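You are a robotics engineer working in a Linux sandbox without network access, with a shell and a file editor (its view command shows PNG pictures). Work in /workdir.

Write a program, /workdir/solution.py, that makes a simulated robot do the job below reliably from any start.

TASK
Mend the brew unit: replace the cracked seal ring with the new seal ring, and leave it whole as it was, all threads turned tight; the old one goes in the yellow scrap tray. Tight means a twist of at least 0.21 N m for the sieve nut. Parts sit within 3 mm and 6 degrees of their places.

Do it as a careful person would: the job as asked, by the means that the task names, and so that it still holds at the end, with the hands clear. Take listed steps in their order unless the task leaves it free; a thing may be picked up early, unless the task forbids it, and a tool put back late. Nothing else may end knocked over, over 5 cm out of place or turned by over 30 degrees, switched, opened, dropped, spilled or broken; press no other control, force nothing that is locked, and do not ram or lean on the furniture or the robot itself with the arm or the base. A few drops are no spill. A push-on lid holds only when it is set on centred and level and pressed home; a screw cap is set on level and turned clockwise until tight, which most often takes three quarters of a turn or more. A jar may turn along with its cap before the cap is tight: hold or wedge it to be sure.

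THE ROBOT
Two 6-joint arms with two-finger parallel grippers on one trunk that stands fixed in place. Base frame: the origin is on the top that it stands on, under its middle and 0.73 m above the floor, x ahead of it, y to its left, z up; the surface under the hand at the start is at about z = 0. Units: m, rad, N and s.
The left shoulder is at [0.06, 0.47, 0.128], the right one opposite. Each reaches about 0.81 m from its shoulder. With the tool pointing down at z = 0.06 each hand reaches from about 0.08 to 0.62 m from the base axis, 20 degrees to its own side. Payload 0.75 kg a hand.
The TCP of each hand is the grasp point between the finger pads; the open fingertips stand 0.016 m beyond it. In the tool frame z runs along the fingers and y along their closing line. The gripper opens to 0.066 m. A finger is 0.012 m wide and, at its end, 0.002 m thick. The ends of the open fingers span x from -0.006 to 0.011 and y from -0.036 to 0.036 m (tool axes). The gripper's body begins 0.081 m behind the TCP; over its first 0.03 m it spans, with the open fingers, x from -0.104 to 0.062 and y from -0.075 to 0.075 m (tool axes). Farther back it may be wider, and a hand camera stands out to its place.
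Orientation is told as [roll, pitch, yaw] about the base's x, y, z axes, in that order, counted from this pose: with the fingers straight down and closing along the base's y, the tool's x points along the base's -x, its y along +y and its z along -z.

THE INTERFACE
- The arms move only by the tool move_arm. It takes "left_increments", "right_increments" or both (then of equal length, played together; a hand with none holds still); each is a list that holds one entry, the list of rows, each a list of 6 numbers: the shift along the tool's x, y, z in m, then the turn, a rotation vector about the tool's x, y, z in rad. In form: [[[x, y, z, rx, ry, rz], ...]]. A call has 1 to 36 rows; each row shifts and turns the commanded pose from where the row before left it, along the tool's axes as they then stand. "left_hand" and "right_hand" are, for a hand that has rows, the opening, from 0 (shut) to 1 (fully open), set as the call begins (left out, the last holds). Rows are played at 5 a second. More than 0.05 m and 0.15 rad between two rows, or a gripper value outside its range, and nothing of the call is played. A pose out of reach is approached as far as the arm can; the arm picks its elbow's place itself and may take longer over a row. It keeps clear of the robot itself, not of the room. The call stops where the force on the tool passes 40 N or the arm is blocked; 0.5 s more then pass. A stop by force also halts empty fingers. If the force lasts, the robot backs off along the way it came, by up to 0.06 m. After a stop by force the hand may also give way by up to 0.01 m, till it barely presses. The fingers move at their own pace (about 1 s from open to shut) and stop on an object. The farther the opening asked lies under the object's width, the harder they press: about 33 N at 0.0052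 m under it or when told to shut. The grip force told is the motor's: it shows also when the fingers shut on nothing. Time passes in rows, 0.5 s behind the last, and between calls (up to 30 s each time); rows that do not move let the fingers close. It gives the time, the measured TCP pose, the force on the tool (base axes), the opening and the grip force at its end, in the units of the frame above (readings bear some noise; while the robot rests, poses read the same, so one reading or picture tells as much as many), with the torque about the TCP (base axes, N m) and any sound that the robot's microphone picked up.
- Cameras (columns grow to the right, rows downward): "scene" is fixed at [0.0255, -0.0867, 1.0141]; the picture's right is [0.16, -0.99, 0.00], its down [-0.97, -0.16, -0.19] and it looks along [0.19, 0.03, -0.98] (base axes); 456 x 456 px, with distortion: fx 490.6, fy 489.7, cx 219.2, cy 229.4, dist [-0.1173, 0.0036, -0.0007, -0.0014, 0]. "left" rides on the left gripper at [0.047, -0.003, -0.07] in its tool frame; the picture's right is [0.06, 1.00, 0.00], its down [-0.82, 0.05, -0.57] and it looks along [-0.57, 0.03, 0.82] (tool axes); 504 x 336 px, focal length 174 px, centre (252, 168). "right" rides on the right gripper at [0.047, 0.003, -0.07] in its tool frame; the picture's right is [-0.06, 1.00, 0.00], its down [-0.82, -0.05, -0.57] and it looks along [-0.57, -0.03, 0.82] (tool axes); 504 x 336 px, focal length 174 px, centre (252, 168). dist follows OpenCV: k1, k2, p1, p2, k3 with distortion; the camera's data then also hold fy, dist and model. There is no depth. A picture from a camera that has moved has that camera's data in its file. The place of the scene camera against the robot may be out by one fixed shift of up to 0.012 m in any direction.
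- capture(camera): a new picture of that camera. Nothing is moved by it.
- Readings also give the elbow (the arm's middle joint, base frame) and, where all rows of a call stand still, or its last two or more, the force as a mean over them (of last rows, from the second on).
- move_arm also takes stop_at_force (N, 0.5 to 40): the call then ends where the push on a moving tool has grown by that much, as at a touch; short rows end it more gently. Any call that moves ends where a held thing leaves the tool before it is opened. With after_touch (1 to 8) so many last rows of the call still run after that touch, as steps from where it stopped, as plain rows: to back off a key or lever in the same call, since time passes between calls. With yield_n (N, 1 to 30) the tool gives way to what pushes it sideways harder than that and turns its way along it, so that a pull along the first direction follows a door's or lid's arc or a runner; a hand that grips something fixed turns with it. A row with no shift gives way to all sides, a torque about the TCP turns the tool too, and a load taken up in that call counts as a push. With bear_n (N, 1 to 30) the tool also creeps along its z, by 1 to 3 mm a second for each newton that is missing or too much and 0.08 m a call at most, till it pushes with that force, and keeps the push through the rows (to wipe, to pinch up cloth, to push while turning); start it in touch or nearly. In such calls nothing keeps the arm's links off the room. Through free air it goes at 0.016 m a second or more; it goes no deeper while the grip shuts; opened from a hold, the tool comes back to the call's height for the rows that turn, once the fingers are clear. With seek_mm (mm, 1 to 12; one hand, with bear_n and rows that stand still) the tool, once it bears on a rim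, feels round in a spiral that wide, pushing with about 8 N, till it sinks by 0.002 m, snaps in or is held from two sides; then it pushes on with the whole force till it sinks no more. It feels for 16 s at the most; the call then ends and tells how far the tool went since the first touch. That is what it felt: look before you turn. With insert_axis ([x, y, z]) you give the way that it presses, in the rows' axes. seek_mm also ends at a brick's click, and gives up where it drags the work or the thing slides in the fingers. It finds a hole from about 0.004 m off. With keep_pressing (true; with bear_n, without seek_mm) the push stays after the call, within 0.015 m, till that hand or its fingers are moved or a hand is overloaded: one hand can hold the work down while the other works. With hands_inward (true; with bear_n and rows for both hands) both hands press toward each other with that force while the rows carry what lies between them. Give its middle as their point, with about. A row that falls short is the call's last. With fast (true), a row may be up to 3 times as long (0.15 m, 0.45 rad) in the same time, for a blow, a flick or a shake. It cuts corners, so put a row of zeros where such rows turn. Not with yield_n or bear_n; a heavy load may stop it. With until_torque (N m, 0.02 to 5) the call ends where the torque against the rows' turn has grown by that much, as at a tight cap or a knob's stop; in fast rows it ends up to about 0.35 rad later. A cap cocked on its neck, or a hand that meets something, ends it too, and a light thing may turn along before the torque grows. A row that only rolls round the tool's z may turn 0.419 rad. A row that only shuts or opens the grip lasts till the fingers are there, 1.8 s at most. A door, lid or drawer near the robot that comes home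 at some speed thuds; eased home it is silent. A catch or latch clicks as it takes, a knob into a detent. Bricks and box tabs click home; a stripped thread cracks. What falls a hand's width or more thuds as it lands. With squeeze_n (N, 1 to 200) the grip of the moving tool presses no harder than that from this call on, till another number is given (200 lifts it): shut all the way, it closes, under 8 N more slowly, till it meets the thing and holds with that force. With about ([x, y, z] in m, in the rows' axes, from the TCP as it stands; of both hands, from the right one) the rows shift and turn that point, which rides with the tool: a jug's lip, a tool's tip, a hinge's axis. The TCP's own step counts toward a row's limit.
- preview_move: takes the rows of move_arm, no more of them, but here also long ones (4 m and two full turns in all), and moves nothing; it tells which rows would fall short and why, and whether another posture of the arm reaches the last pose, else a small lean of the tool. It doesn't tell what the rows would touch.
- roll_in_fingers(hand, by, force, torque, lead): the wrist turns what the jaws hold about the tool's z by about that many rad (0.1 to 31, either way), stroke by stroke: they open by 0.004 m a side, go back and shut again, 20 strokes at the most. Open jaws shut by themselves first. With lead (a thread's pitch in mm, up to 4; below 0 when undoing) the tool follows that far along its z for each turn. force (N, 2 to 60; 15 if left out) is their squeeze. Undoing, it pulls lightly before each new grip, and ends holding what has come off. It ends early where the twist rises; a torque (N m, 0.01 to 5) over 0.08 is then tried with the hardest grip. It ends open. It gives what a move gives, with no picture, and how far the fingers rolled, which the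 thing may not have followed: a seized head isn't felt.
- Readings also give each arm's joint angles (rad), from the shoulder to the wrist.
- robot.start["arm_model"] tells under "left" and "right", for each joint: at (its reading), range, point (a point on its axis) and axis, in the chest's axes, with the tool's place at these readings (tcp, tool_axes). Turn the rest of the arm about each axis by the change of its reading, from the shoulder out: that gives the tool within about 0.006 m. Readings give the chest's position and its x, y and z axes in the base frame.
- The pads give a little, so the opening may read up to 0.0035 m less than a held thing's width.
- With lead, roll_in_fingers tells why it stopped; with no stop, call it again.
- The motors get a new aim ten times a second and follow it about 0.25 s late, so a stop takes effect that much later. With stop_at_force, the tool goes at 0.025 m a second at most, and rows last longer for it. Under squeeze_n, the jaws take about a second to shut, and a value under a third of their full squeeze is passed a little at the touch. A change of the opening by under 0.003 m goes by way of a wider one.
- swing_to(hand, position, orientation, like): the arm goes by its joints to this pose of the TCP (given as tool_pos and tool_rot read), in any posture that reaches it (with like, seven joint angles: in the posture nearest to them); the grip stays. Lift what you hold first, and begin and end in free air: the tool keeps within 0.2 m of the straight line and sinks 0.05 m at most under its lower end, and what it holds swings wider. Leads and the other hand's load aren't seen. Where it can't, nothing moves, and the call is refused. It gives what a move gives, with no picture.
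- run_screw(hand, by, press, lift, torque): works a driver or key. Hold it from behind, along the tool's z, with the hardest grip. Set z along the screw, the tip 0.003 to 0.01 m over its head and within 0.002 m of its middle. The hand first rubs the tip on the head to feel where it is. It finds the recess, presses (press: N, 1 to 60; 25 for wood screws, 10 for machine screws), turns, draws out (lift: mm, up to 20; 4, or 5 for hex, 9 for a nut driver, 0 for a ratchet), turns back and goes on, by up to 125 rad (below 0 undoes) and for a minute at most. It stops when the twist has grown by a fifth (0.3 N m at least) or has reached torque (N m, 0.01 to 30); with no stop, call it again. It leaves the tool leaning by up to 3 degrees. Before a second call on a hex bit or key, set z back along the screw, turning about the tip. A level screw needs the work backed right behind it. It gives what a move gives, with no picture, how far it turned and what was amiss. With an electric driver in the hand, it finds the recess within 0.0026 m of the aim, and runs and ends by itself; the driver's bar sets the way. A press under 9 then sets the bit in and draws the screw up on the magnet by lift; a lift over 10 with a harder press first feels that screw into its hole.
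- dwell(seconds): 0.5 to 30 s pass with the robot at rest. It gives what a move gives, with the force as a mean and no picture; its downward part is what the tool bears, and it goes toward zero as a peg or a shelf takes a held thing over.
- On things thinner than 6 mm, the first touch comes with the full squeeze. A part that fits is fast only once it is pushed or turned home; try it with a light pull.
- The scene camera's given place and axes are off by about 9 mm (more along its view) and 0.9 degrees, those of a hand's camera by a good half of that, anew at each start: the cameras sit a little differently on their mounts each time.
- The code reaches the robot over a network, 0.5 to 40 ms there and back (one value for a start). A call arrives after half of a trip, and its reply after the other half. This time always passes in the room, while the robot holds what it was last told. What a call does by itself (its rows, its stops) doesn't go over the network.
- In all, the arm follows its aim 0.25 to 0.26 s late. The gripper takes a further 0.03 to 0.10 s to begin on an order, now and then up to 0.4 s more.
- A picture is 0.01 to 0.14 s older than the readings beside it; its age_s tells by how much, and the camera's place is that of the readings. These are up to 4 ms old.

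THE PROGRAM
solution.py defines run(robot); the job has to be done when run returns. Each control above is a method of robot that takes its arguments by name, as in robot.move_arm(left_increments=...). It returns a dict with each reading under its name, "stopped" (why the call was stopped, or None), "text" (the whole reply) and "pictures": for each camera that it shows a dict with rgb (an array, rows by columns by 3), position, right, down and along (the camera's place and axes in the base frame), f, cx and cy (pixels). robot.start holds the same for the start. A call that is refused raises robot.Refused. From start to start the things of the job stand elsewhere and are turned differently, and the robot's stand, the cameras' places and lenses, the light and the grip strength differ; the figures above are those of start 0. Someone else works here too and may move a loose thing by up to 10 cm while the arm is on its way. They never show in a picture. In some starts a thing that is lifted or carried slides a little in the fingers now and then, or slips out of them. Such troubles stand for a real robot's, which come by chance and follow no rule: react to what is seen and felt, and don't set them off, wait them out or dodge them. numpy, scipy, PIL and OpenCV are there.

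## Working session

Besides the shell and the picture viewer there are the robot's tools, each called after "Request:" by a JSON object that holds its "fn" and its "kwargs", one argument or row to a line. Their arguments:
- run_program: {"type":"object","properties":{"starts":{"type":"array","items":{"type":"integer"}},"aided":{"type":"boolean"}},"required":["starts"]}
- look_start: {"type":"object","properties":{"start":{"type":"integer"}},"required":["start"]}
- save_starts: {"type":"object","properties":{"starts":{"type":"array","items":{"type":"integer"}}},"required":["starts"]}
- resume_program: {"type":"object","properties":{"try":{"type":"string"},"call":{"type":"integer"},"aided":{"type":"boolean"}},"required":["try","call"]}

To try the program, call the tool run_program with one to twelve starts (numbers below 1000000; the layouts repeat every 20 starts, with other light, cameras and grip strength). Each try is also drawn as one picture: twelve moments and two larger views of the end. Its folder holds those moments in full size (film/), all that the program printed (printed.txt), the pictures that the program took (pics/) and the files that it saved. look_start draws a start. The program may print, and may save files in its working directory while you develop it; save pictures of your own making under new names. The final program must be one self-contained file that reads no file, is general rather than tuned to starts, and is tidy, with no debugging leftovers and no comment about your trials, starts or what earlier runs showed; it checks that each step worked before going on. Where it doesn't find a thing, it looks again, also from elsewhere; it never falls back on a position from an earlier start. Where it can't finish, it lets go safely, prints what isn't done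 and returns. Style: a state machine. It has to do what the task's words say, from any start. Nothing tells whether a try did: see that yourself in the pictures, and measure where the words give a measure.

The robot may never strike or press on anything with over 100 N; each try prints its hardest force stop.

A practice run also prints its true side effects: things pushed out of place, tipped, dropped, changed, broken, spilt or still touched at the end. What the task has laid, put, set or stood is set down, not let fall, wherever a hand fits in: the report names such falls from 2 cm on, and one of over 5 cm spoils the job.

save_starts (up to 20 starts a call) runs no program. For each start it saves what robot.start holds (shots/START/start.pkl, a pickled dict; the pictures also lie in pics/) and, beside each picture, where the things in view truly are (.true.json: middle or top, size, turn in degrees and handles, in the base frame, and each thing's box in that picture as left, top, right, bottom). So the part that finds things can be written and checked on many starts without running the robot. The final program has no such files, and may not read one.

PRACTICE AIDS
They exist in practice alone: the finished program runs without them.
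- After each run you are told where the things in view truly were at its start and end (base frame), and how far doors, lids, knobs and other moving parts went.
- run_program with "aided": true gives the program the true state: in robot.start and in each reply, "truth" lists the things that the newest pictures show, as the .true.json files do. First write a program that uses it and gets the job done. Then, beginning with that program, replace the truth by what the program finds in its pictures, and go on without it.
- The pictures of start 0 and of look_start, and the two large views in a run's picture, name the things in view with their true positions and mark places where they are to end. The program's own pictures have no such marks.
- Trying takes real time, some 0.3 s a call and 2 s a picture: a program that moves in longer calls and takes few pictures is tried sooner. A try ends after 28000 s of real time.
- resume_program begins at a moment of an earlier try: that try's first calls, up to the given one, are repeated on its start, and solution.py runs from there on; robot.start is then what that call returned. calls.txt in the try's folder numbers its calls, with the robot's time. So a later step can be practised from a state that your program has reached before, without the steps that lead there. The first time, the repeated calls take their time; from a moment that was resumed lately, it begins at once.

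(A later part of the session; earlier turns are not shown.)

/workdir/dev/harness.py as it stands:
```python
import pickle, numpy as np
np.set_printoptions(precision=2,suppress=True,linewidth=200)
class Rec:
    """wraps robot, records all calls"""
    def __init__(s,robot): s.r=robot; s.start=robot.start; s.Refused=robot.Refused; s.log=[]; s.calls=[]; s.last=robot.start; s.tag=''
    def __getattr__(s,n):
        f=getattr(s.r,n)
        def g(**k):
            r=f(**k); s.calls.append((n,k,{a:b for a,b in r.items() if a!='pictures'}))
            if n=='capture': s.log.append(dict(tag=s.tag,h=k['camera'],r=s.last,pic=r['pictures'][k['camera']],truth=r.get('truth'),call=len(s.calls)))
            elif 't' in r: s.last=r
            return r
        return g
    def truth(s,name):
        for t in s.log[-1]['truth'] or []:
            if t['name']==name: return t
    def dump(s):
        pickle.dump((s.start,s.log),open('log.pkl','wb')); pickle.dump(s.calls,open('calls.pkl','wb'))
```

Request:
{"fn": "run_program", "kwargs": {
  "starts": [102,103,104,105,106,107,108,109,110,111]
}}

```text
start 102: the program ran to its end; ended at 497 s after 284 calls; force stops 0; side effects: none; picture: runs/045_start102/film.png
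truly, at the start (base frame, m): new seal ring middle [0.211, -0.063, 0.004], turned -75.0 degrees; shower sieve middle [0.31, 0.14, 0.105], turned -90.0 degrees; sieve nut middle [0.31, 0.14, 0.118], turned -90.0 degrees; cracked seal ring middle [0.31, 0.14, 0.096], turned -90.0 degrees; yellow scrap tray top [0.406, -0.112, 0.004], turned -101.0 degrees; scrap tray middle [0.406, -0.112, 0.013], turned -101.0 degrees; leaflet middle [0.614, 0.04, 0.133], turned -82.0 degrees
truly, at the end (base frame, m): new seal ring middle [0.31, 0.141, 0.096], turned -88.0 degrees; shower sieve middle [0.31, 0.141, 0.105], turned -91.0 degrees; sieve nut middle [0.31, 0.14, 0.118], turned 6.0 degrees; cracked seal ring middle [0.404, -0.113, 0.008], turned -85.0 degrees; yellow scrap tray top [0.406, -0.112, 0.004], turned -101.0 degrees; scrap tray middle [0.406, -0.112, 0.013], turned -101.0 degrees
The brew unit is mended.

start 103: the program ran to its end; ended at 694 s after 338 calls; force stops 0; side effects: none; picture: runs/045_start103/film.png
truly, at the start (base frame, m): new seal ring middle [0.16, -0.044, 0.004], turned 22.0 degrees; shower sieve middle [0.31, 0.09, 0.105], turned -90.0 degrees; sieve nut middle [0.31, 0.09, 0.118], turned -90.0 degrees; cracked seal ring middle [0.31, 0.09, 0.096], turned -90.0 degrees; yellow scrap tray top [0.323, -0.271, 0.004], turned -78.0 degrees; scrap tray middle [0.323, -0.271, 0.013], turned -78.0 degrees; leaflet middle [0.611, 0.132, 0.133], turned -96.0 degrees
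truly, at the end (base frame, m): new seal ring middle [0.309, 0.09, 0.096], turned 22.0 degrees; shower sieve middle [0.288, 0.147, 0.028], turned 46.0 degrees; sieve nut middle [0.305, 0.229, 0.008], turned 116.0 degrees; cracked seal ring middle [0.322, -0.271, 0.008], turned 79.0 degrees; yellow scrap tray top [0.324, -0.271, 0.004], turned -78.0 degrees; scrap tray middle [0.324, -0.271, 0.013], turned -78.0 degrees
seat_sieve: the sieve is not in the hand
seat_sieve: the sieve is nowhere to be seen
seat_sieve: there is no room for the fingers at the sieve
seat_sieve: the sieve is nowhere to be seen
seat_sieve: there is no room for the fingers at the sieve
Not done: the sieve is not in the unit; the nut is not tightened

start 104: the program ran to its end; ended at 496 s after 287 calls; force stops 0; side effects: none; picture: runs/045_start104/film.png
truly, at the start (base frame, m): new seal ring middle [0.158, -0.167, 0.004], turned 19.0 degrees; shower sieve middle [0.31, 0.14, 0.105], turned -90.0 degrees; sieve nut middle [0.31, 0.14, 0.118], turned -90.0 degrees; cracked seal ring middle [0.31, 0.14, 0.096], turned -90.0 degrees; yellow scrap tray top [0.379, -0.155, 0.004], turned -69.0 degrees; scrap tray middle [0.379, -0.155, 0.013], turned -69.0 degrees; leaflet middle [0.574, 0.194, 0.133], turned -105.0 degrees
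truly, at the end (base frame, m): new seal ring middle [0.31, 0.14, 0.096], turned 16.0 degrees; shower sieve middle [0.31, 0.141, 0.105], turned -89.0 degrees; sieve nut middle [0.31, 0.14, 0.118], turned 7.0 degrees; cracked seal ring middle [0.376, -0.159, 0.008], turned -69.0 degrees; yellow scrap tray top [0.378, -0.158, 0.004], turned -69.0 degrees; scrap tray middle [0.378, -0.158, 0.013], turned -69.0 degrees; leaflet middle [0.574, 0.194, 0.133], turned -105.0 degrees
scrap_old_ring: the cracked ring is not in the hand
The brew unit is mended.

start 105: the program ran to its end; ended at 557 s after 304 calls; force stops 0; side effects: none; picture: runs/045_start105/film.png
truly, at the start (base frame, m): new seal ring middle [0.026, -0.26, 0.004], turned -112.0 degrees; shower sieve middle [0.16, 0.09, 0.105], turned -90.0 degrees; sieve nut middle [0.16, 0.09, 0.118], turned -90.0 degrees; cracked seal ring middle [0.16, 0.09, 0.096], turned -90.0 degrees; yellow scrap tray top [0.211, -0.247, 0.004], turned -87.0 degrees; notepad middle [0.42, 0.52, 0.004], turned -83.0 degrees; scrap tray middle [0.211, -0.247, 0.013], turned -87.0 degrees; leaflet middle [0.35, 0.158, 0.133], turned -86.0 degrees
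truly, at the end (base frame, m): new seal ring middle [0.16, 0.09, 0.096], turned -131.0 degrees; shower sieve middle [0.159, 0.09, 0.105], turned -131.0 degrees; sieve nut middle [0.16, 0.09, 0.118], turned -29.0 degrees; cracked seal ring middle [0.212, -0.25, 0.008], turned -112.0 degrees; yellow scrap tray top [0.211, -0.247, 0.004], turned -87.0 degrees; leaflet middle [0.35, 0.158, 0.133], turned -86.0 degrees; scrap tray middle [0.211, -0.247, 0.013], turned -87.0 degrees; notepad middle [0.42, 0.52, 0.004], turned -83.0 degrees
seat_sieve: the sieve is not in the hand
The brew unit is mended.

start 106: the program ran to its end; ended at 509 s after 278 calls; force stops 0; side effects: none; picture: runs/045_start106/film.png
truly, at the start (base frame, m): new seal ring middle [0.118, 0.15, 0.004], turned -132.0 degrees; shower sieve middle [0.21, 0.09, 0.105], turned -90.0 degrees; sieve nut middle [0.21, 0.09, 0.118], turned -90.0 degrees; cracked seal ring middle [0.21, 0.09, 0.096], turned -90.0 degrees; yellow scrap tray top [0.097, -0.171, 0.004], turned -53.0 degrees; leaflet middle [0.447, 0.122, 0.133], turned -74.0 degrees; scrap tray middle [0.097, -0.171, 0.013], turned -53.0 degrees
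truly, at the end (base frame, m): new seal ring middle [0.209, 0.09, 0.096], turned 79.0 degrees; shower sieve middle [0.21, 0.09, 0.105], turned -84.0 degrees; sieve nut middle [0.21, 0.09, 0.118], turned 30.0 degrees; cracked seal ring middle [0.099, -0.174, 0.008], turned -68.0 degrees; yellow scrap tray top [0.098, -0.173, 0.004], turned -53.0 degrees; scrap tray middle [0.098, -0.173, 0.013], turned -53.0 degrees; leaflet middle [0.447, 0.122, 0.133], turned -74.0 degrees; notepad middle [0.47, 0.52, 0.004], turned -83.0 degrees
The brew unit is mended.

start 107: the program ran to its end; ended at 473 s after 268 calls; force stops 0; side effects: none; picture: runs/045_start107/film.png
truly, at the start (base frame, m): new seal ring middle [0.138, 0.153, 0.004], turned 7.0 degrees; shower sieve middle [0.26, 0.14, 0.105], turned -90.0 degrees; sieve nut middle [0.26, 0.14, 0.118], turned -90.0 degrees; cracked seal ring middle [0.26, 0.14, 0.096], turned -90.0 degrees; yellow scrap tray top [0.367, -0.182, 0.004], turned -62.0 degrees; leaflet middle [0.46, 0.184, 0.133], turned -96.0 degrees; scrap tray middle [0.367, -0.182, 0.013], turned -62.0 degrees
truly, at the end (base frame, m): new seal ring middle [0.26, 0.14, 0.096], turned -168.0 degrees; shower sieve middle [0.26, 0.141, 0.105], turned -102.0 degrees; sieve nut middle [0.26, 0.14, 0.118], turned 9.0 degrees; cracked seal ring middle [0.366, -0.183, 0.008], turned -83.0 degrees; yellow scrap tray top [0.367, -0.182, 0.004], turned -62.0 degrees; leaflet middle [0.46, 0.184, 0.133], turned -96.0 degrees; scrap tray middle [0.367, -0.182, 0.013], turned -62.0 degrees
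The brew unit is mended.

start 108: the program ran to its end; ended at 518 s after 301 calls; force stops 0; side effects: none; picture: runs/045_start108/film.png
truly, at the start (base frame, m): new seal ring middle [0.16, -0.091, 0.004], turned -34.0 degrees; shower sieve middle [0.31, 0.14, 0.105], turned -90.0 degrees; sieve nut middle [0.31, 0.14, 0.118], turned -90.0 degrees; cracked seal ring middle [0.31, 0.14, 0.096], turned -90.0 degrees; yellow scrap tray top [0.398, -0.08, 0.004], turned -89.0 degrees; scrap tray middle [0.398, -0.08, 0.013], turned -89.0 degrees; leaflet middle [0.641, 0.208, 0.133], turned -87.0 degrees
truly, at the end (base frame, m): new seal ring middle [0.31, 0.14, 0.096], turned -34.0 degrees; shower sieve middle [0.311, 0.14, 0.105], turned -68.0 degrees; sieve nut middle [0.31, 0.14, 0.118], turned -16.0 degrees; cracked seal ring middle [0.395, -0.081, 0.008], turned -93.0 degrees; yellow scrap tray top [0.398, -0.08, 0.004], turned -89.0 degrees; scrap tray middle [0.398, -0.08, 0.013], turned -89.0 degrees
The brew unit is mended.

start 109: the program ran to its end; ended at 556 s after 297 calls; force stops 0; side effects: none; picture: runs/045_start109/film.png
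truly, at the start (base frame, m): new seal ring middle [0.123, -0.057, 0.004], turned 64.0 degrees; shower sieve middle [0.21, 0.14, 0.105], turned -90.0 degrees; sieve nut middle [0.21, 0.14, 0.118], turned -90.0 degrees; cracked seal ring middle [0.21, 0.14, 0.096], turned -90.0 degrees; yellow scrap tray top [0.324, -0.118, 0.004], turned -5.0 degrees; scrap tray middle [0.324, -0.118, 0.013], turned -5.0 degrees; leaflet middle [0.447, 0.176, 0.133], turned -90.0 degrees
truly, at the end (base frame, m): new seal ring middle [0.21, 0.14, 0.096], turned 51.0 degrees; shower sieve middle [0.209, 0.14, 0.105], turned -78.0 degrees; sieve nut middle [0.21, 0.14, 0.118], turned -111.0 degrees; cracked seal ring middle [0.326, -0.122, 0.008], turned -39.0 degrees; yellow scrap tray top [0.324, -0.118, 0.004], turned -5.0 degrees; leaflet middle [0.447, 0.176, 0.133], turned -90.0 degrees; scrap tray middle [0.324, -0.118, 0.013], turned -5.0 degrees
start_nut: the nut is not in the hand
The brew unit is mended.

start 110: the program ran to its end; ended at 493 s after 272 calls; force stops 0; side effects: none; picture: runs/045_start110/film.png
truly, at the start (base frame, m): new seal ring middle [0.141, -0.158, 0.004], turned 25.0 degrees; shower sieve middle [0.21, 0.09, 0.105], turned -90.0 degrees; sieve nut middle [0.21, 0.09, 0.118], turned -90.0 degrees; cracked seal ring middle [0.21, 0.09, 0.096], turned -90.0 degrees; yellow scrap tray top [0.268, -0.225, 0.004], turned -109.0 degrees; leaflet middle [0.46, 0.01, 0.133], turned -88.0 degrees; scrap tray middle [0.268, -0.225, 0.013], turned -109.0 degrees
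truly, at the end (base frame, m): new seal ring middle [0.21, 0.089, 0.096], turned 22.0 degrees; shower sieve middle [0.209, 0.09, 0.105], turned 86.0 degrees; sieve nut middle [0.21, 0.09, 0.118], turned 15.0 degrees; cracked seal ring middle [0.267, -0.228, 0.008], turned -95.0 degrees; yellow scrap tray top [0.268, -0.225, 0.004], turned -109.0 degrees; scrap tray middle [0.268, -0.225, 0.013], turned -109.0 degrees; notepad middle [0.47, 0.52, 0.004], turned -83.0 degrees; leaflet middle [0.46, 0.01, 0.133], turned -88.0 degrees
The brew unit is mended.

start 111: the program ran to its end; ended at 531 s after 291 calls; force stops 0; side effects: none; picture: runs/045_start111/film.png
truly, at the start (base frame, m): new seal ring middle [0.218, -0.059, 0.004], turned -147.0 degrees; shower sieve middle [0.31, 0.14, 0.105], turned -90.0 degrees; sieve nut middle [0.31, 0.14, 0.118], turned -90.0 degrees; cracked seal ring middle [0.31, 0.14, 0.096], turned -90.0 degrees; yellow scrap tray top [0.418, -0.157, 0.004], turned -93.0 degrees; scrap tray middle [0.418, -0.157, 0.013], turned -93.0 degrees; leaflet middle [0.562, 0.146, 0.133], turned -86.0 degrees
truly, at the end (base frame, m): new seal ring middle [0.31, 0.14, 0.096], turned -167.0 degrees; shower sieve middle [0.31, 0.139, 0.105], turned -96.0 degrees; sieve nut middle [0.31, 0.14, 0.118], turned 12.0 degrees; cracked seal ring middle [0.416, -0.159, 0.008], turned -89.0 degrees; yellow scrap tray top [0.418, -0.157, 0.004], turned -93.0 degrees; scrap tray middle [0.418, -0.157, 0.013], turned -93.0 degrees; leaflet middle [0.562, 0.146, 0.133], turned -86.0 degrees
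start_nut: there is no room for the fingers at the nut
The brew unit is mended.
```

View /workdir/runs/045_start103/film.png

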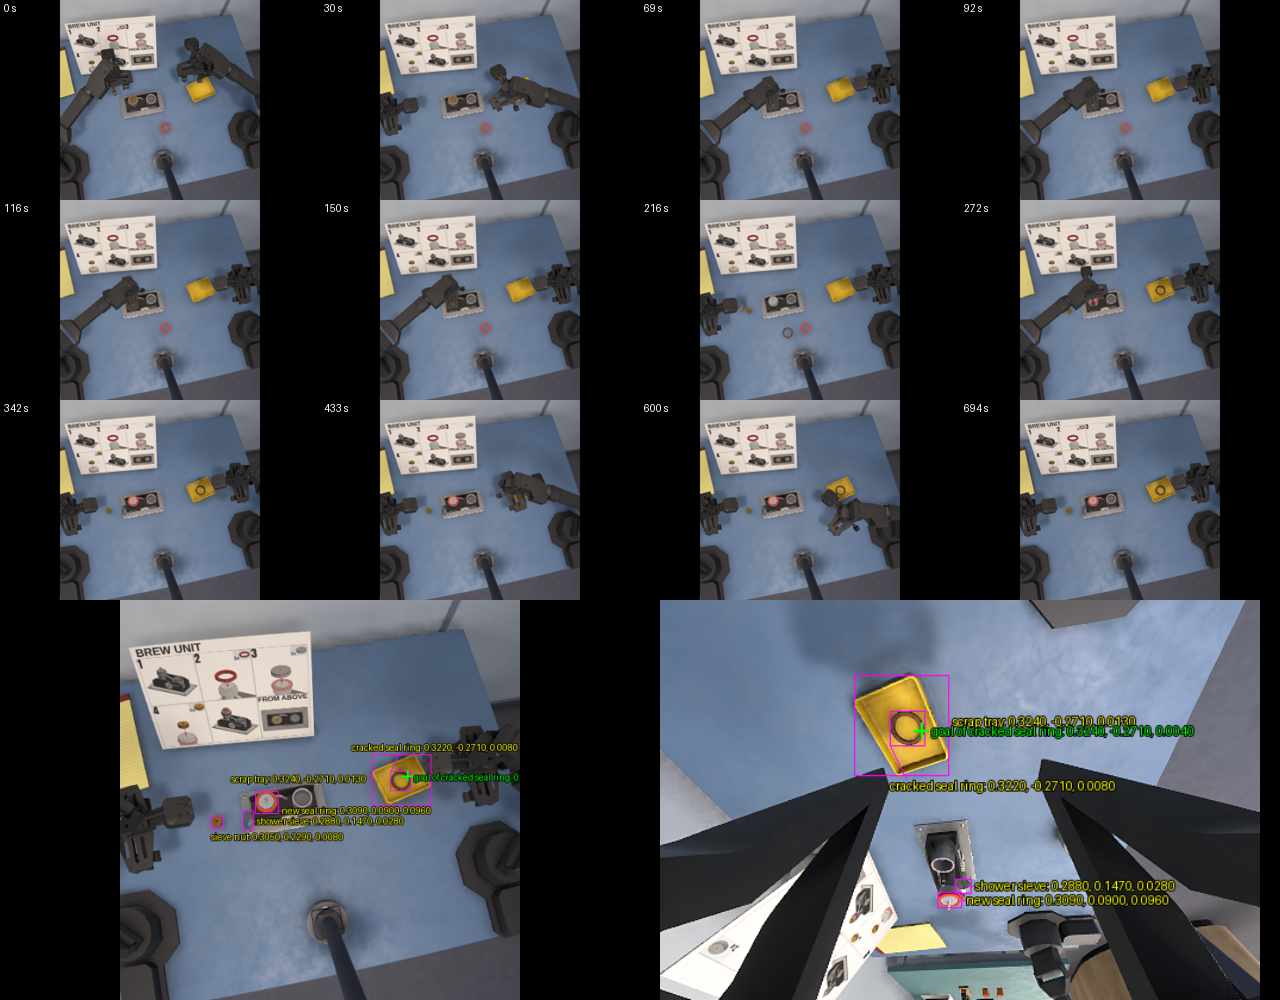

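```bash
cd /workdir/runs/045_start103; ls; ls pics | grep png | tail -70 | tr '\n' ' '; cat printed.txt; sed -n 195,260p calls.txt | cut -c1-200; cat /workdir/dev/calls.py; cat /workdir/dev/stub.py; cat /workdir/dev/inject.py
```

```text
calls.txt
film
film.png
pics
printed.txt
solution.py
184_left.png 188_left.png 191_left.png 204_left.png 206_left.png 208_left.png 211_left.png 214_right.png 216_right.png 218_right.png 222_left.png 224_left.png 226_left.png 230_right.png 233_left.png 235_left.png 237_left.png 240_left.png 242_left.png 244_left.png 248_right.png 250_right.png 252_right.png 254_right.png 256_right.png 259_right.png 266_left.png 268_left.png 270_left.png 273_left.png 275_left.png 277_left.png 280_right.png 282_right.png 284_right.png 288_left.png 290_left.png 297_left.png 299_left.png 302_left.png 305_right.png 307_right.png 309_right.png 314_left.png 316_left.png 318_left.png 321_right.png 324_left.png 327_left.png 329_left.png 331_left.png 333_left.png 335_left.png 339_right.png 341_right.png 343_right.png 345_right.png 347_right.png 349_right.png 357_left.png 359_left.png 361_left.png 363_left.png 365_left.png 367_left.png 370_right.png 372_right.png 375_right.png 378_left.png 380_left.png seat_sieve: the sieve is not in the hand
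seat_sieve: the sieve is nowhere to be seen
seat_sieve: there is no room for the fingers at the sieve
seat_sieve: the sieve is nowhere to be seen
seat_sieve: there is no room for the fingers at the sieve
Not done: the sieve is not in the unit; the nut is not tightened
195 371.7 s move_arm
196 371.7 s capture
197 374.9 s move_arm
198 375.0 s capture
199 379.7 s move_arm
200 379.8 s capture
201 386.7 s move_arm
202 386.8 s capture
203 391.2 s move_arm
204 391.2 s capture
205 396.5 s move_arm
206 396.5 s capture
207 404.5 s move_arm
208 407.9 s move_arm
209 407.9 s capture
210 411.1 s move_arm
211 411.2 s capture
212 416.4 s move_arm
213 416.4 s capture
214 423.6 s move_arm
215 423.6 s capture
216 427.9 s move_arm
217 428.0 s capture
218 432.9 s move_arm
219 432.9 s capture
220 434.1 s move_arm
221 434.8 s move_arm
222 435.6 s move_arm
223 436.3 s move_arm
224 443.7 s move_arm
225 448.5 s move_arm
226 448.5 s capture
227 450.8 s move_arm
228 450.8 s capture
229 453.1 s move_arm
230 453.1 s capture
231 457.8 s move_arm
232 457.9 s capture
233 461.3 s move_arm
234 461.3 s capture
235 465.9 s move_arm
236 465.9 s capture
237 470.3 s move_arm
238 472.1 s move_arm
239 472.1 s capture
240 475.5 s move_arm
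241 475.6 s capture
242 480.0 s move_arm
243 480.0 s capture
244 484.5 s move_arm
245 489.3 s move_arm
246 489.3 s capture
247 491.9 s move_arm
248 491.9 s capture
249 493.1 s move_arm
250 495.2 s move_arm
251 495.9 s move_arm
252 496.7 s move_arm
253 497.4 s move_arm
254 502.3 s move_arm
255 502.3 s capture
256 505.7 s move_arm
257 505.7 s capture
258 510.3 s move_arm
259 510.3 s capture
260 514.5 s move_arm
import sys,pickle,glob,numpy as np
from sol import *
np.set_printoptions(precision=1,suppress=True,linewidth=200)
d=glob.glob('/workdir/runs/'+sys.argv[1])[0]; C=pickle.load(open(d+'/calls.pkl','rb'))
j,_=pickle.load(open(sorted(glob.glob(d+'/state_*.pkl'),key=lambda f:int(f.split('_')[-1][:-4]))[-1],'rb')); U=j.survey.unit[:3,3]
for i in range(int(sys.argv[2])-1,min(int(sys.argv[3]),len(C))):
    n,k,r=C[i]
    if n!='move_arm': print(i+1,n); continue
    a=j.arms[0 if 'left_increments' in k else 1]; T0=a.tool if i==0 else (a.take([c for c in C[:i] if 't' in c[2] and c[0]!='capture'][-1][2]) or a.tool); a.take(r); rows=k[a.side+'_increments'][0]; T=np.eye(4)
    for x in rows: T=T@twist(np.array(x))
    print(i+1,a.side[0],r['t'],len(rows),'cmd',T0[:3,:3]@T[:3,3]*1000,{x:round(y,2) for x,y in k.items() if 'incr' not in x} or '','->',(a.tool[:3,3]-U)*1000,'tilt',a.tool[:2,2]*1000,'yaw %.2f'%a.yaw,'F',a.read('force'),a.read('wrist_torque')[2],'w',a.read('width'),r['stopped'] or '',*[l for l in r['text'].split('\n') if 'sound' in l.lower() or 'heard' in l.lower()])
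import sys; sys.path.insert(0,'/workdir/dev')
from drv import run
import sys; sys.path.insert(0,'/workdir/dev')
import drv,sol,numpy as np
def run(robot):
    rng=np.random.default_rng(int(abs(sum(robot.start['left_tool_rot'])*1e5+robot.start['left_force'][0]*100))); send=sol.Arm.send; n=[0]
    def send2(s,rows,**o):
        if s.held and not o and len(rows)>8 and n[0]<3 and s.grips(s.held) and rng.random()<len(rows)*0.012:
            n[0]+=1; k=rng.integers(3,len(rows)-2); send(s,rows[:k]+[sol.STILL]); sol.note('INJECT',s.held.name,(s.tool[:3,3])*1000)
            send(s,[sol.STILL],**{s.side+'_hand':1.0}); send(s,[sol.STILL],**{s.side+'_hand':0.0}); rows=rows[k:]
        send(s,rows,**o)
    sol.Arm.send=send2
    drv.run(robot)
```

```bash
cd /workdir/runs/045_start103; sed -n 150,182p calls.txt | tr '\n' ';'; python3 - <<'EOF'
import cv2,numpy as np
n=['191_left','204_left','206_left','208_left','222_left','224_left','226_left','230_right','233_left']
im=[cv2.imread(f'pics/{k}.png') for k in n]
for i,k in zip(im,n): cv2.putText(i,k,(4,14),0,0.5,(0,255,255),1)
cv2.imwrite('/tmp/m.png',np.vstack([np.hstack(im[i:i+3]) for i in (0,3,6)]))
EOF
```

```text
150 276.2 s capture;151 278.6 s move_arm;152 278.6 s capture;153 279.6 s move_arm;154 281.5 s move_arm;155 283.7 s move_arm;156 283.8 s capture;157 289.9 s move_arm;158 289.9 s capture;159 291.4 s move_arm;160 293.1 s move_arm;161 294.4 s move_arm;162 296.1 s move_arm;163 298.0 s move_arm;164 302.1 s move_arm;165 304.2 s move_arm;166 305.8 s move_arm;167 306.5 s move_arm;168 307.2 s move_arm;169 310.1 s move_arm;170 310.1 s capture;171 314.9 s move_arm;172 314.9 s capture;173 318.3 s move_arm;174 318.4 s capture;175 322.8 s move_arm;176 322.8 s capture;177 327.0 s move_arm;178 328.8 s move_arm;179 328.8 s capture;180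 332.3 s move_arm;181 332.3 s capture;182 336.9 s move_arm;
```

View /tmp/m.png

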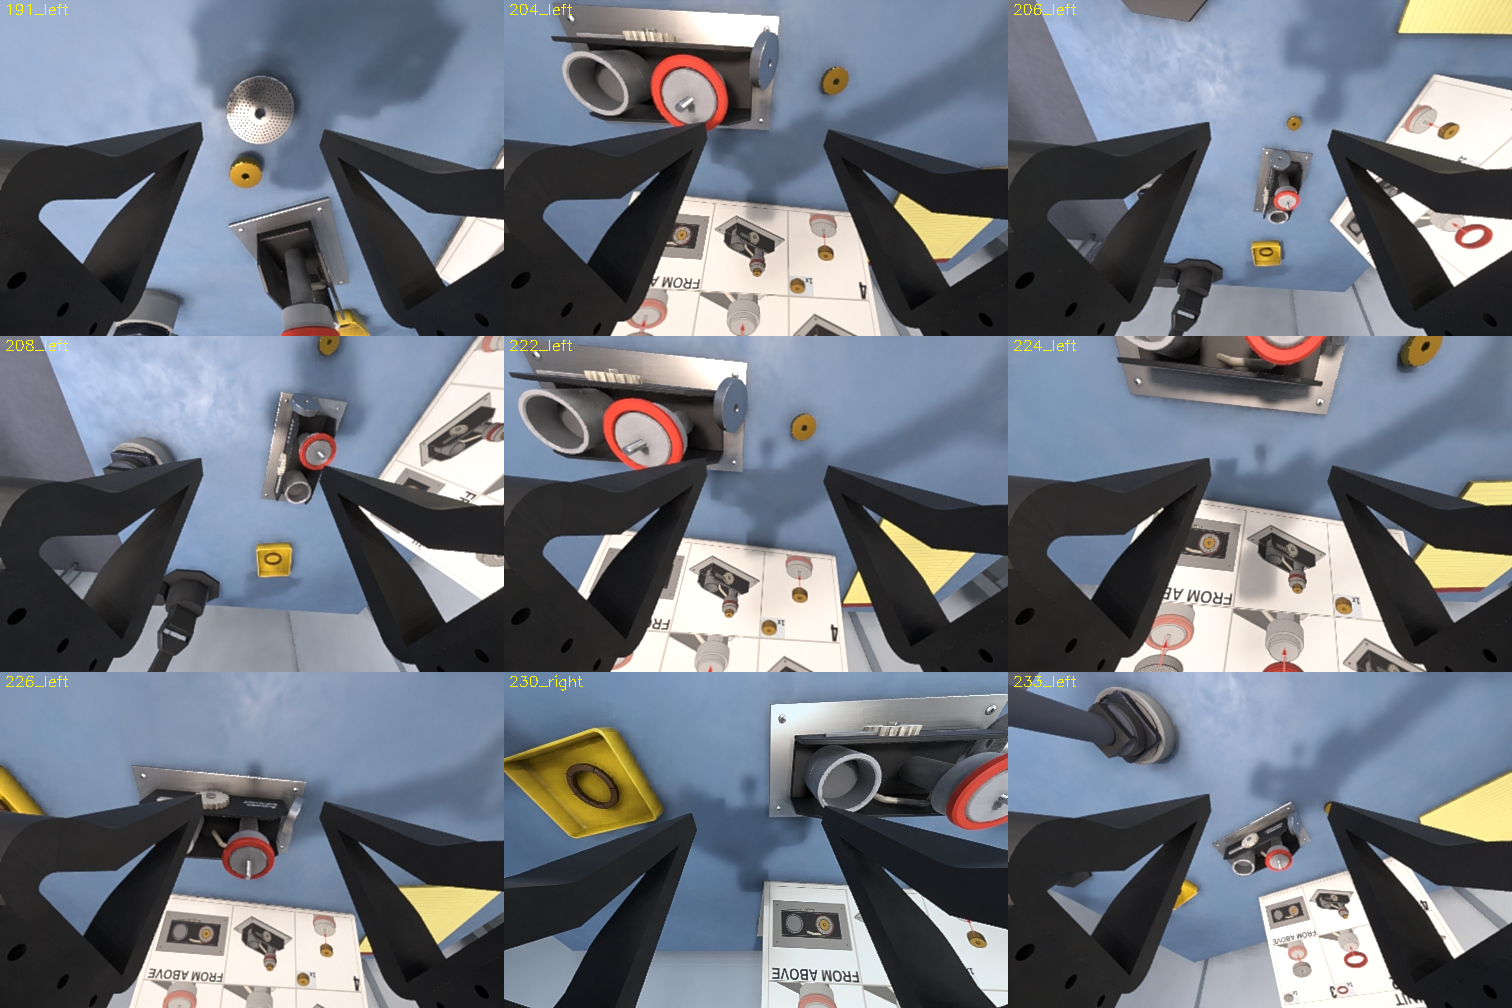

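Request:
{"fn": "run_program", "kwargs": {
  "starts": [112,113,114,115,116,117,118,119,120,121]
}}

```text
start 112: the program ran to its end; ended at 544 s after 312 calls; force stops 0; side effects: none; picture: runs/046_start112/film.png
truly, at the start (base frame, m): new seal ring middle [0.194, 0.011, 0.004], turned -10.0 degrees; shower sieve middle [0.31, 0.14, 0.105], turned -90.0 degrees; sieve nut middle [0.31, 0.14, 0.118], turned -90.0 degrees; cracked seal ring middle [0.31, 0.14, 0.096], turned -90.0 degrees; yellow scrap tray top [0.319, -0.083, 0.004], turned -93.0 degrees; scrap tray middle [0.319, -0.083, 0.013], turned -93.0 degrees; leaflet middle [0.597, 0.141, 0.133], turned -85.0 degrees; notepad middle [0.57, 0.57, 0.004], turned -83.0 degrees
truly, at the end (base frame, m): new seal ring middle [0.309, 0.14, 0.096], turned -5.0 degrees; shower sieve middle [0.309, 0.14, 0.105], turned -107.0 degrees; sieve nut middle [0.31, 0.14, 0.118], turned 7.0 degrees; cracked seal ring middle [0.319, -0.086, 0.008], turned -101.0 degrees; yellow scrap tray top [0.319, -0.083, 0.004], turned -93.0 degrees; scrap tray middle [0.319, -0.083, 0.013], turned -93.0 degrees
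seat_new_ring: the new ring does not go on
The brew unit is mended.

start 113: the program ran to its end; ended at 512 s after 303 calls; force stops 0; side effects: none; picture: runs/046_start113/film.png
truly, at the start (base frame, m): new seal ring middle [0.047, -0.145, 0.004], turned -160.0 degrees; shower sieve middle [0.21, 0.04, 0.105], turned -90.0 degrees; sieve nut middle [0.21, 0.04, 0.118], turned -90.0 degrees; cracked seal ring middle [0.21, 0.04, 0.096], turned -90.0 degrees; yellow scrap tray top [0.254, -0.231, 0.004], turned -97.0 degrees; scrap tray middle [0.254, -0.231, 0.013], turned -97.0 degrees; notepad middle [0.47, 0.47, 0.004], turned -83.0 degrees; leaflet middle [0.463, -0.091, 0.133], turned -92.0 degrees
truly, at the end (base frame, m): new seal ring middle [0.211, 0.04, 0.096], turned -113.0 degrees; shower sieve middle [0.209, 0.04, 0.105], turned -91.0 degrees; sieve nut middle [0.21, 0.04, 0.118], turned 28.0 degrees; cracked seal ring middle [0.253, -0.234, 0.008], turned -93.0 degrees; yellow scrap tray top [0.254, -0.231, 0.004], turned -97.0 degrees; scrap tray middle [0.254, -0.231, 0.013], turned -97.0 degrees; leaflet middle [0.463, -0.091, 0.133], turned -92.0 degrees; notepad middle [0.47, 0.47, 0.004], turned -83.0 degrees
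The brew unit is mended.

start 114: the program ran to its end; ended at 600 s after 332 calls; force stops 0; side effects: none; picture: runs/046_start114/film.png
truly, at the start (base frame, m): new seal ring middle [0.128, -0.017, 0.004], turned 4.0 degrees; shower sieve middle [0.31, 0.14, 0.105], turned -90.0 degrees; sieve nut middle [0.31, 0.14, 0.118], turned -90.0 degrees; cracked seal ring middle [0.31, 0.14, 0.096], turned -90.0 degrees; yellow scrap tray top [0.377, -0.127, 0.004], turned -101.0 degrees; scrap tray middle [0.377, -0.127, 0.013], turned -101.0 degrees; leaflet middle [0.618, 0.135, 0.133], turned -97.0 degrees
truly, at the end (base frame, m): new seal ring middle [0.31, 0.14, 0.096], turned 10.0 degrees; shower sieve middle [0.31, 0.14, 0.105], turned -95.0 degrees; sieve nut middle [0.31, 0.14, 0.118], turned 120.0 degrees; cracked seal ring middle [0.375, -0.128, 0.008], turned 102.0 degrees; yellow scrap tray top [0.377, -0.126, 0.004], turned -101.0 degrees; scrap tray middle [0.377, -0.126, 0.013], turned -101.0 degrees
unscrew_nut: the nut is not in the hand
seat_new_ring: the new ring is not in the hand
The brew unit is mended.

start 115: the program ran to its end; ended at 476 s after 265 calls; force stops 0; side effects: none; picture: runs/046_start115/film.png
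truly, at the start (base frame, m): new seal ring middle [0.124, -0.066, 0.004], turned 78.0 degrees; shower sieve middle [0.26, 0.14, 0.105], turned -90.0 degrees; sieve nut middle [0.26, 0.14, 0.118], turned -90.0 degrees; cracked seal ring middle [0.26, 0.14, 0.096], turned -90.0 degrees; yellow scrap tray top [0.225, -0.215, 0.004], turned -122.0 degrees; leaflet middle [0.517, 0.1, 0.133], turned -92.0 degrees; scrap tray middle [0.225, -0.215, 0.013], turned -122.0 degrees
truly, at the end (base frame, m): new seal ring middle [0.26, 0.14, 0.096], turned 104.0 degrees; shower sieve middle [0.26, 0.14, 0.105], turned -70.0 degrees; sieve nut middle [0.26, 0.14, 0.118], turned 88.0 degrees; cracked seal ring middle [0.225, -0.219, 0.008], turned -96.0 degrees; yellow scrap tray top [0.225, -0.215, 0.004], turned -122.0 degrees; scrap tray middle [0.225, -0.215, 0.013], turned -122.0 degrees; leaflet middle [0.517, 0.1, 0.133], turned -92.0 degrees
The brew unit is mended.

start 116: the program ran to its end; ended at 502 s after 278 calls; force stops 0; side effects: none; picture: runs/046_start116/film.png
truly, at the start (base frame, m): new seal ring middle [0.179, -0.128, 0.004], turned 125.0 degrees; shower sieve middle [0.26, 0.14, 0.105], turned -90.0 degrees; sieve nut middle [0.26, 0.14, 0.118], turned -90.0 degrees; cracked seal ring middle [0.26, 0.14, 0.096], turned -90.0 degrees; yellow scrap tray top [0.347, -0.2, 0.004], turned -71.0 degrees; scrap tray middle [0.347, -0.2, 0.013], turned -71.0 degrees; leaflet middle [0.532, 0.147, 0.133], turned -81.0 degrees
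truly, at the end (base frame, m): new seal ring middle [0.26, 0.14, 0.096], turned -171.0 degrees; shower sieve middle [0.26, 0.14, 0.105], turned -90.0 degrees; sieve nut middle [0.26, 0.14, 0.118], turned 11.0 degrees; cracked seal ring middle [0.347, -0.197, 0.008], turned 64.0 degrees; yellow scrap tray top [0.348, -0.197, 0.004], turned -71.0 degrees; scrap tray middle [0.348, -0.197, 0.013], turned -71.0 degrees; leaflet middle [0.532, 0.147, 0.133], turned -81.0 degrees
The brew unit is mended.

start 117: the program ran to its end; ended at 588 s after 342 calls; force stops 0; side effects: none; picture: runs/046_start117/film.png
truly, at the start (base frame, m): new seal ring middle [0.163, -0.195, 0.004], turned -9.0 degrees; shower sieve middle [0.26, 0.14, 0.105], turned -90.0 degrees; sieve nut middle [0.26, 0.14, 0.118], turned -90.0 degrees; cracked seal ring middle [0.26, 0.14, 0.096], turned -90.0 degrees; yellow scrap tray top [0.314, -0.144, 0.004], turned -126.0 degrees; scrap tray middle [0.314, -0.144, 0.013], turned -126.0 degrees; leaflet middle [0.554, 0.033, 0.133], turned -83.0 degrees
truly, at the end (base frame, m): new seal ring middle [0.26, 0.14, 0.096], turned 147.0 degrees; shower sieve middle [0.26, 0.14, 0.105], turned -84.0 degrees; sieve nut middle [0.26, 0.14, 0.118], turned 6.0 degrees; cracked seal ring middle [0.313, -0.147, 0.008], turned -107.0 degrees; yellow scrap tray top [0.314, -0.144, 0.004], turned -126.0 degrees; scrap tray middle [0.314, -0.144, 0.013], turned -126.0 degrees
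park_sieve: the sieve is not in the hand
seat_new_ring: the new ring is not in the hand
The brew unit is mended.

start 118: the program ran to its end; ended at 517 s after 292 calls; force stops 0; side effects: none; picture: runs/046_start118/film.png
truly, at the start (base frame, m): new seal ring middle [0.244, -0.11, 0.004], turned -13.0 degrees; shower sieve middle [0.31, 0.14, 0.105], turned -90.0 degrees; sieve nut middle [0.31, 0.14, 0.118], turned -90.0 degrees; cracked seal ring middle [0.31, 0.14, 0.096], turned -90.0 degrees; yellow scrap tray top [0.385, -0.185, 0.004], turned -70.0 degrees; scrap tray middle [0.385, -0.185, 0.013], turned -70.0 degrees; leaflet middle [0.542, 0.164, 0.133], turned -73.0 degrees
truly, at the end (base frame, m): new seal ring middle [0.309, 0.141, 0.096], turned -135.0 degrees; shower sieve middle [0.31, 0.14, 0.105], turned -84.0 degrees; sieve nut middle [0.31, 0.14, 0.118], turned 8.0 degrees; cracked seal ring middle [0.383, -0.187, 0.008], turned -83.0 degrees; yellow scrap tray top [0.387, -0.186, 0.004], turned -70.0 degrees; scrap tray middle [0.387, -0.186, 0.013], turned -70.0 degrees; leaflet middle [0.542, 0.164, 0.133], turned -73.0 degrees
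The brew unit is mended.

start 119: the program ran to its end; ended at 507 s after 294 calls; force stops 0; side effects: none; picture: runs/046_start119/film.png
truly, at the start (base frame, m): new seal ring middle [0.036, -0.111, 0.004], turned -168.0 degrees; shower sieve middle [0.21, 0.04, 0.105], turned -90.0 degrees; sieve nut middle [0.21, 0.04, 0.118], turned -90.0 degrees; cracked seal ring middle [0.21, 0.04, 0.096], turned -90.0 degrees; yellow scrap tray top [0.324, -0.221, 0.004], turned -74.0 degrees; scrap tray middle [0.324, -0.221, 0.013], turned -74.0 degrees; notepad middle [0.47, 0.47, 0.004], turned -83.0 degrees; leaflet middle [0.524, 0.022, 0.133], turned -87.0 degrees
truly, at the end (base frame, m): new seal ring middle [0.21, 0.04, 0.096], turned -121.0 degrees; shower sieve middle [0.21, 0.041, 0.105], turned -90.0 degrees; sieve nut middle [0.21, 0.04, 0.118], turned 154.0 degrees; cracked seal ring middle [0.322, -0.221, 0.008], turned -97.0 degrees; yellow scrap tray top [0.325, -0.221, 0.004], turned -74.0 degrees; scrap tray middle [0.325, -0.221, 0.013], turned -74.0 degrees; notepad middle [0.47, 0.47, 0.004], turned -83.0 degrees
The brew unit is mended.

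start 120: the program ran to its end; ended at 481 s after 276 calls; force stops 0; side effects: none; picture: runs/046_start120/film.png
truly, at the start (base frame, m): new seal ring middle [0.178, -0.146, 0.004], turned 31.0 degrees; shower sieve middle [0.26, 0.09, 0.105], turned -90.0 degrees; sieve nut middle [0.26, 0.09, 0.118], turned -90.0 degrees; cracked seal ring middle [0.26, 0.09, 0.096], turned -90.0 degrees; yellow scrap tray top [0.299, -0.226, 0.004], turned -71.0 degrees; scrap tray middle [0.299, -0.226, 0.013], turned -71.0 degrees; leaflet middle [0.547, 0.077, 0.133], turned -86.0 degrees
truly, at the end (base frame, m): new seal ring middle [0.26, 0.09, 0.096], turned 31.0 degrees; shower sieve middle [0.26, 0.089, 0.105], turned -84.0 degrees; sieve nut middle [0.26, 0.09, 0.118], turned 14.0 degrees; cracked seal ring middle [0.296, -0.229, 0.008], turned -90.0 degrees; yellow scrap tray top [0.299, -0.227, 0.004], turned -71.0 degrees; scrap tray middle [0.299, -0.227, 0.013], turned -71.0 degrees; leaflet middle [0.547, 0.077, 0.133], turned -86.0 degrees
The brew unit is mended.

start 121: the program ran to its end; ended at 526 s after 295 calls; force stops 0; side effects: none; picture: runs/046_start121/film.png
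truly, at the start (base frame, m): new seal ring middle [0.056, -0.171, 0.004], turned -69.0 degrees; shower sieve middle [0.21, 0.14, 0.105], turned -90.0 degrees; sieve nut middle [0.21, 0.14, 0.118], turned -90.0 degrees; cracked seal ring middle [0.21, 0.14, 0.096], turned -90.0 degrees; yellow scrap tray top [0.288, -0.131, 0.004], turned -83.0 degrees; leaflet middle [0.503, 0.07, 0.133], turned -96.0 degrees; scrap tray middle [0.288, -0.131, 0.013], turned -83.0 degrees
truly, at the end (base frame, m): new seal ring middle [0.21, 0.14, 0.096], turned -68.0 degrees; shower sieve middle [0.21, 0.14, 0.105], turned -124.0 degrees; sieve nut middle [0.21, 0.14, 0.118], turned 19.0 degrees; cracked seal ring middle [0.287, -0.133, 0.008], turned -94.0 degrees; yellow scrap tray top [0.288, -0.129, 0.004], turned -83.0 degrees; scrap tray middle [0.288, -0.129, 0.013], turned -83.0 degrees; leaflet middle [0.503, 0.07, 0.133], turned -96.0 degrees
The brew unit is mended.
```

```bash
cd /workdir/dev; cp ../solution.py keep/solution_045.py; cat drv.py; cat build.py; cat summ.py; ls
```

```text
import sol,pickle,numpy as np,traceback,time
from harness import Rec
np.set_printoptions(precision=1,suppress=True,linewidth=200)
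N={'new seal ring':'new','shower sieve':'sieve','sieve nut':'nut','cracked seal ring':'old','scrap tray':'tray'}
import copyreg
def part(name): return {p.name:p for p in (sol.OLD_RING,sol.NEW_RING,sol.SIEVE,sol.NUT)}[name]
copyreg.pickle(sol.Part,lambda p:(part,(p.name,)))
def load(f):
    j,name=pickle.load(open(f,'rb'))
    for a in j.arms: a.held=a.held and part(a.held.name)
    if j.table: j.table.parts={part(p.name):v for p,v in j.table.parts.items()}
    if getattr(j,'resume',None): j.resume=getattr(j,j.resume)
    return j,name
def run(robot,resume=None,fn=None):
    R=Rec(robot); out=open('notes.txt','w'); last={}; J=[None]
    def note(*w):
        ch=[]
        for l in R.log[note.n:]:
            for t in l['truth'] or []:
                if t['name'] in N:
                    v=(*[round(x*1000) for x in t['centre']],t['tilt'])
                    if last.get(t['name'])!=v: ch=[c for c in ch if not c.startswith(N[t['name']])]+[f"{N[t['name']]}{v}"]
                    last[t['name']]=v
        note.n=len(R.log)
        print(f"c{len(R.calls)} p{len(R.log)-1} t{R.last['t']:.0f}",*[round(float(x),2) if isinstance(x,float) else x for x in w],'|' if ch else '',*ch,file=out,flush=True)
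        if w[0]=='STATE':
            R.tag=w[1]; j=J[0]
            for a in j.arms: a.robot=None
            keep=j.pictures,j.resume; j.pictures=[]; j.resume=j.resume and j.resume.__name__
            pickle.dump((j,w[1]),open(f'state_{len(R.calls)}.pkl','wb')); j.pictures,j.resume=keep
            for a in j.arms: a.robot=R
    note.n=0; sol.note=note
    try:
        if resume:
            j,name=load(resume); J[0]=j
            for a in j.arms: a.robot=R
            if fn: fn(j,R,note)
            else: j.work(getattr(j,name),(sol.Trouble,R.Refused))
        else:
            J[0]=j=sol.Job(R); j.work(j.find_unit,(sol.Trouble,R.Refused))
        note('END')
    except Exception as e:
        note('EXC',traceback.format_exc()[-700:]); print('EXC',repr(e))
    finally: R.dump()
import glob
src=''.join(open(f).read() for f in sorted(glob.glob('/workdir/src/*.py')))
open('/workdir/dev/sol.py','w').write(src)
import sys,glob,re
for d in sorted(glob.glob(f'/workdir/runs/{sys.argv[1]}_start*'),key=lambda d:int(d.split('start')[-1])):
    L=open(d+'/notes.txt').read().split('\n'); print('==',d.split('/')[-1],L[-2][:40])
    for k,l in enumerate(L):
        if 'STATE' in l: st=l.split()[4]
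        if re.search(sys.argv[2] if len(sys.argv)>2 else r'TROUBLE|EXC|Error| tight \S',l): print('  ',st,re.sub(' +',' ',l)[:150])
M.pkl
P.pkl
__pycache__
base.py
build.py
calls.py
crop.py
drv.py
ed.py
edge0.py
harness.py
inject.py
keep
mounts.pkl
off.py
plot.py
probe.py
release.py
rp.py
sheet.py
snd.py
sol.py
st_bare.pkl
st_nut.pkl
st_nuton.pkl
st_snug.pkl
stub.py
summ.py
t1.py
t10.py
t11.py
t12.py
t13.py
t14.py
t15.py
t16.py
t17.py
t18.py
t19.py
t2.py
t20.py
t21.py
t3.py
t30.py
t31.py
t32.py
t33.py
t34.py
t4.py
t5.py
t6.py
t7.py
t8.py
t9.py
tables.pkl
views.pkl
```

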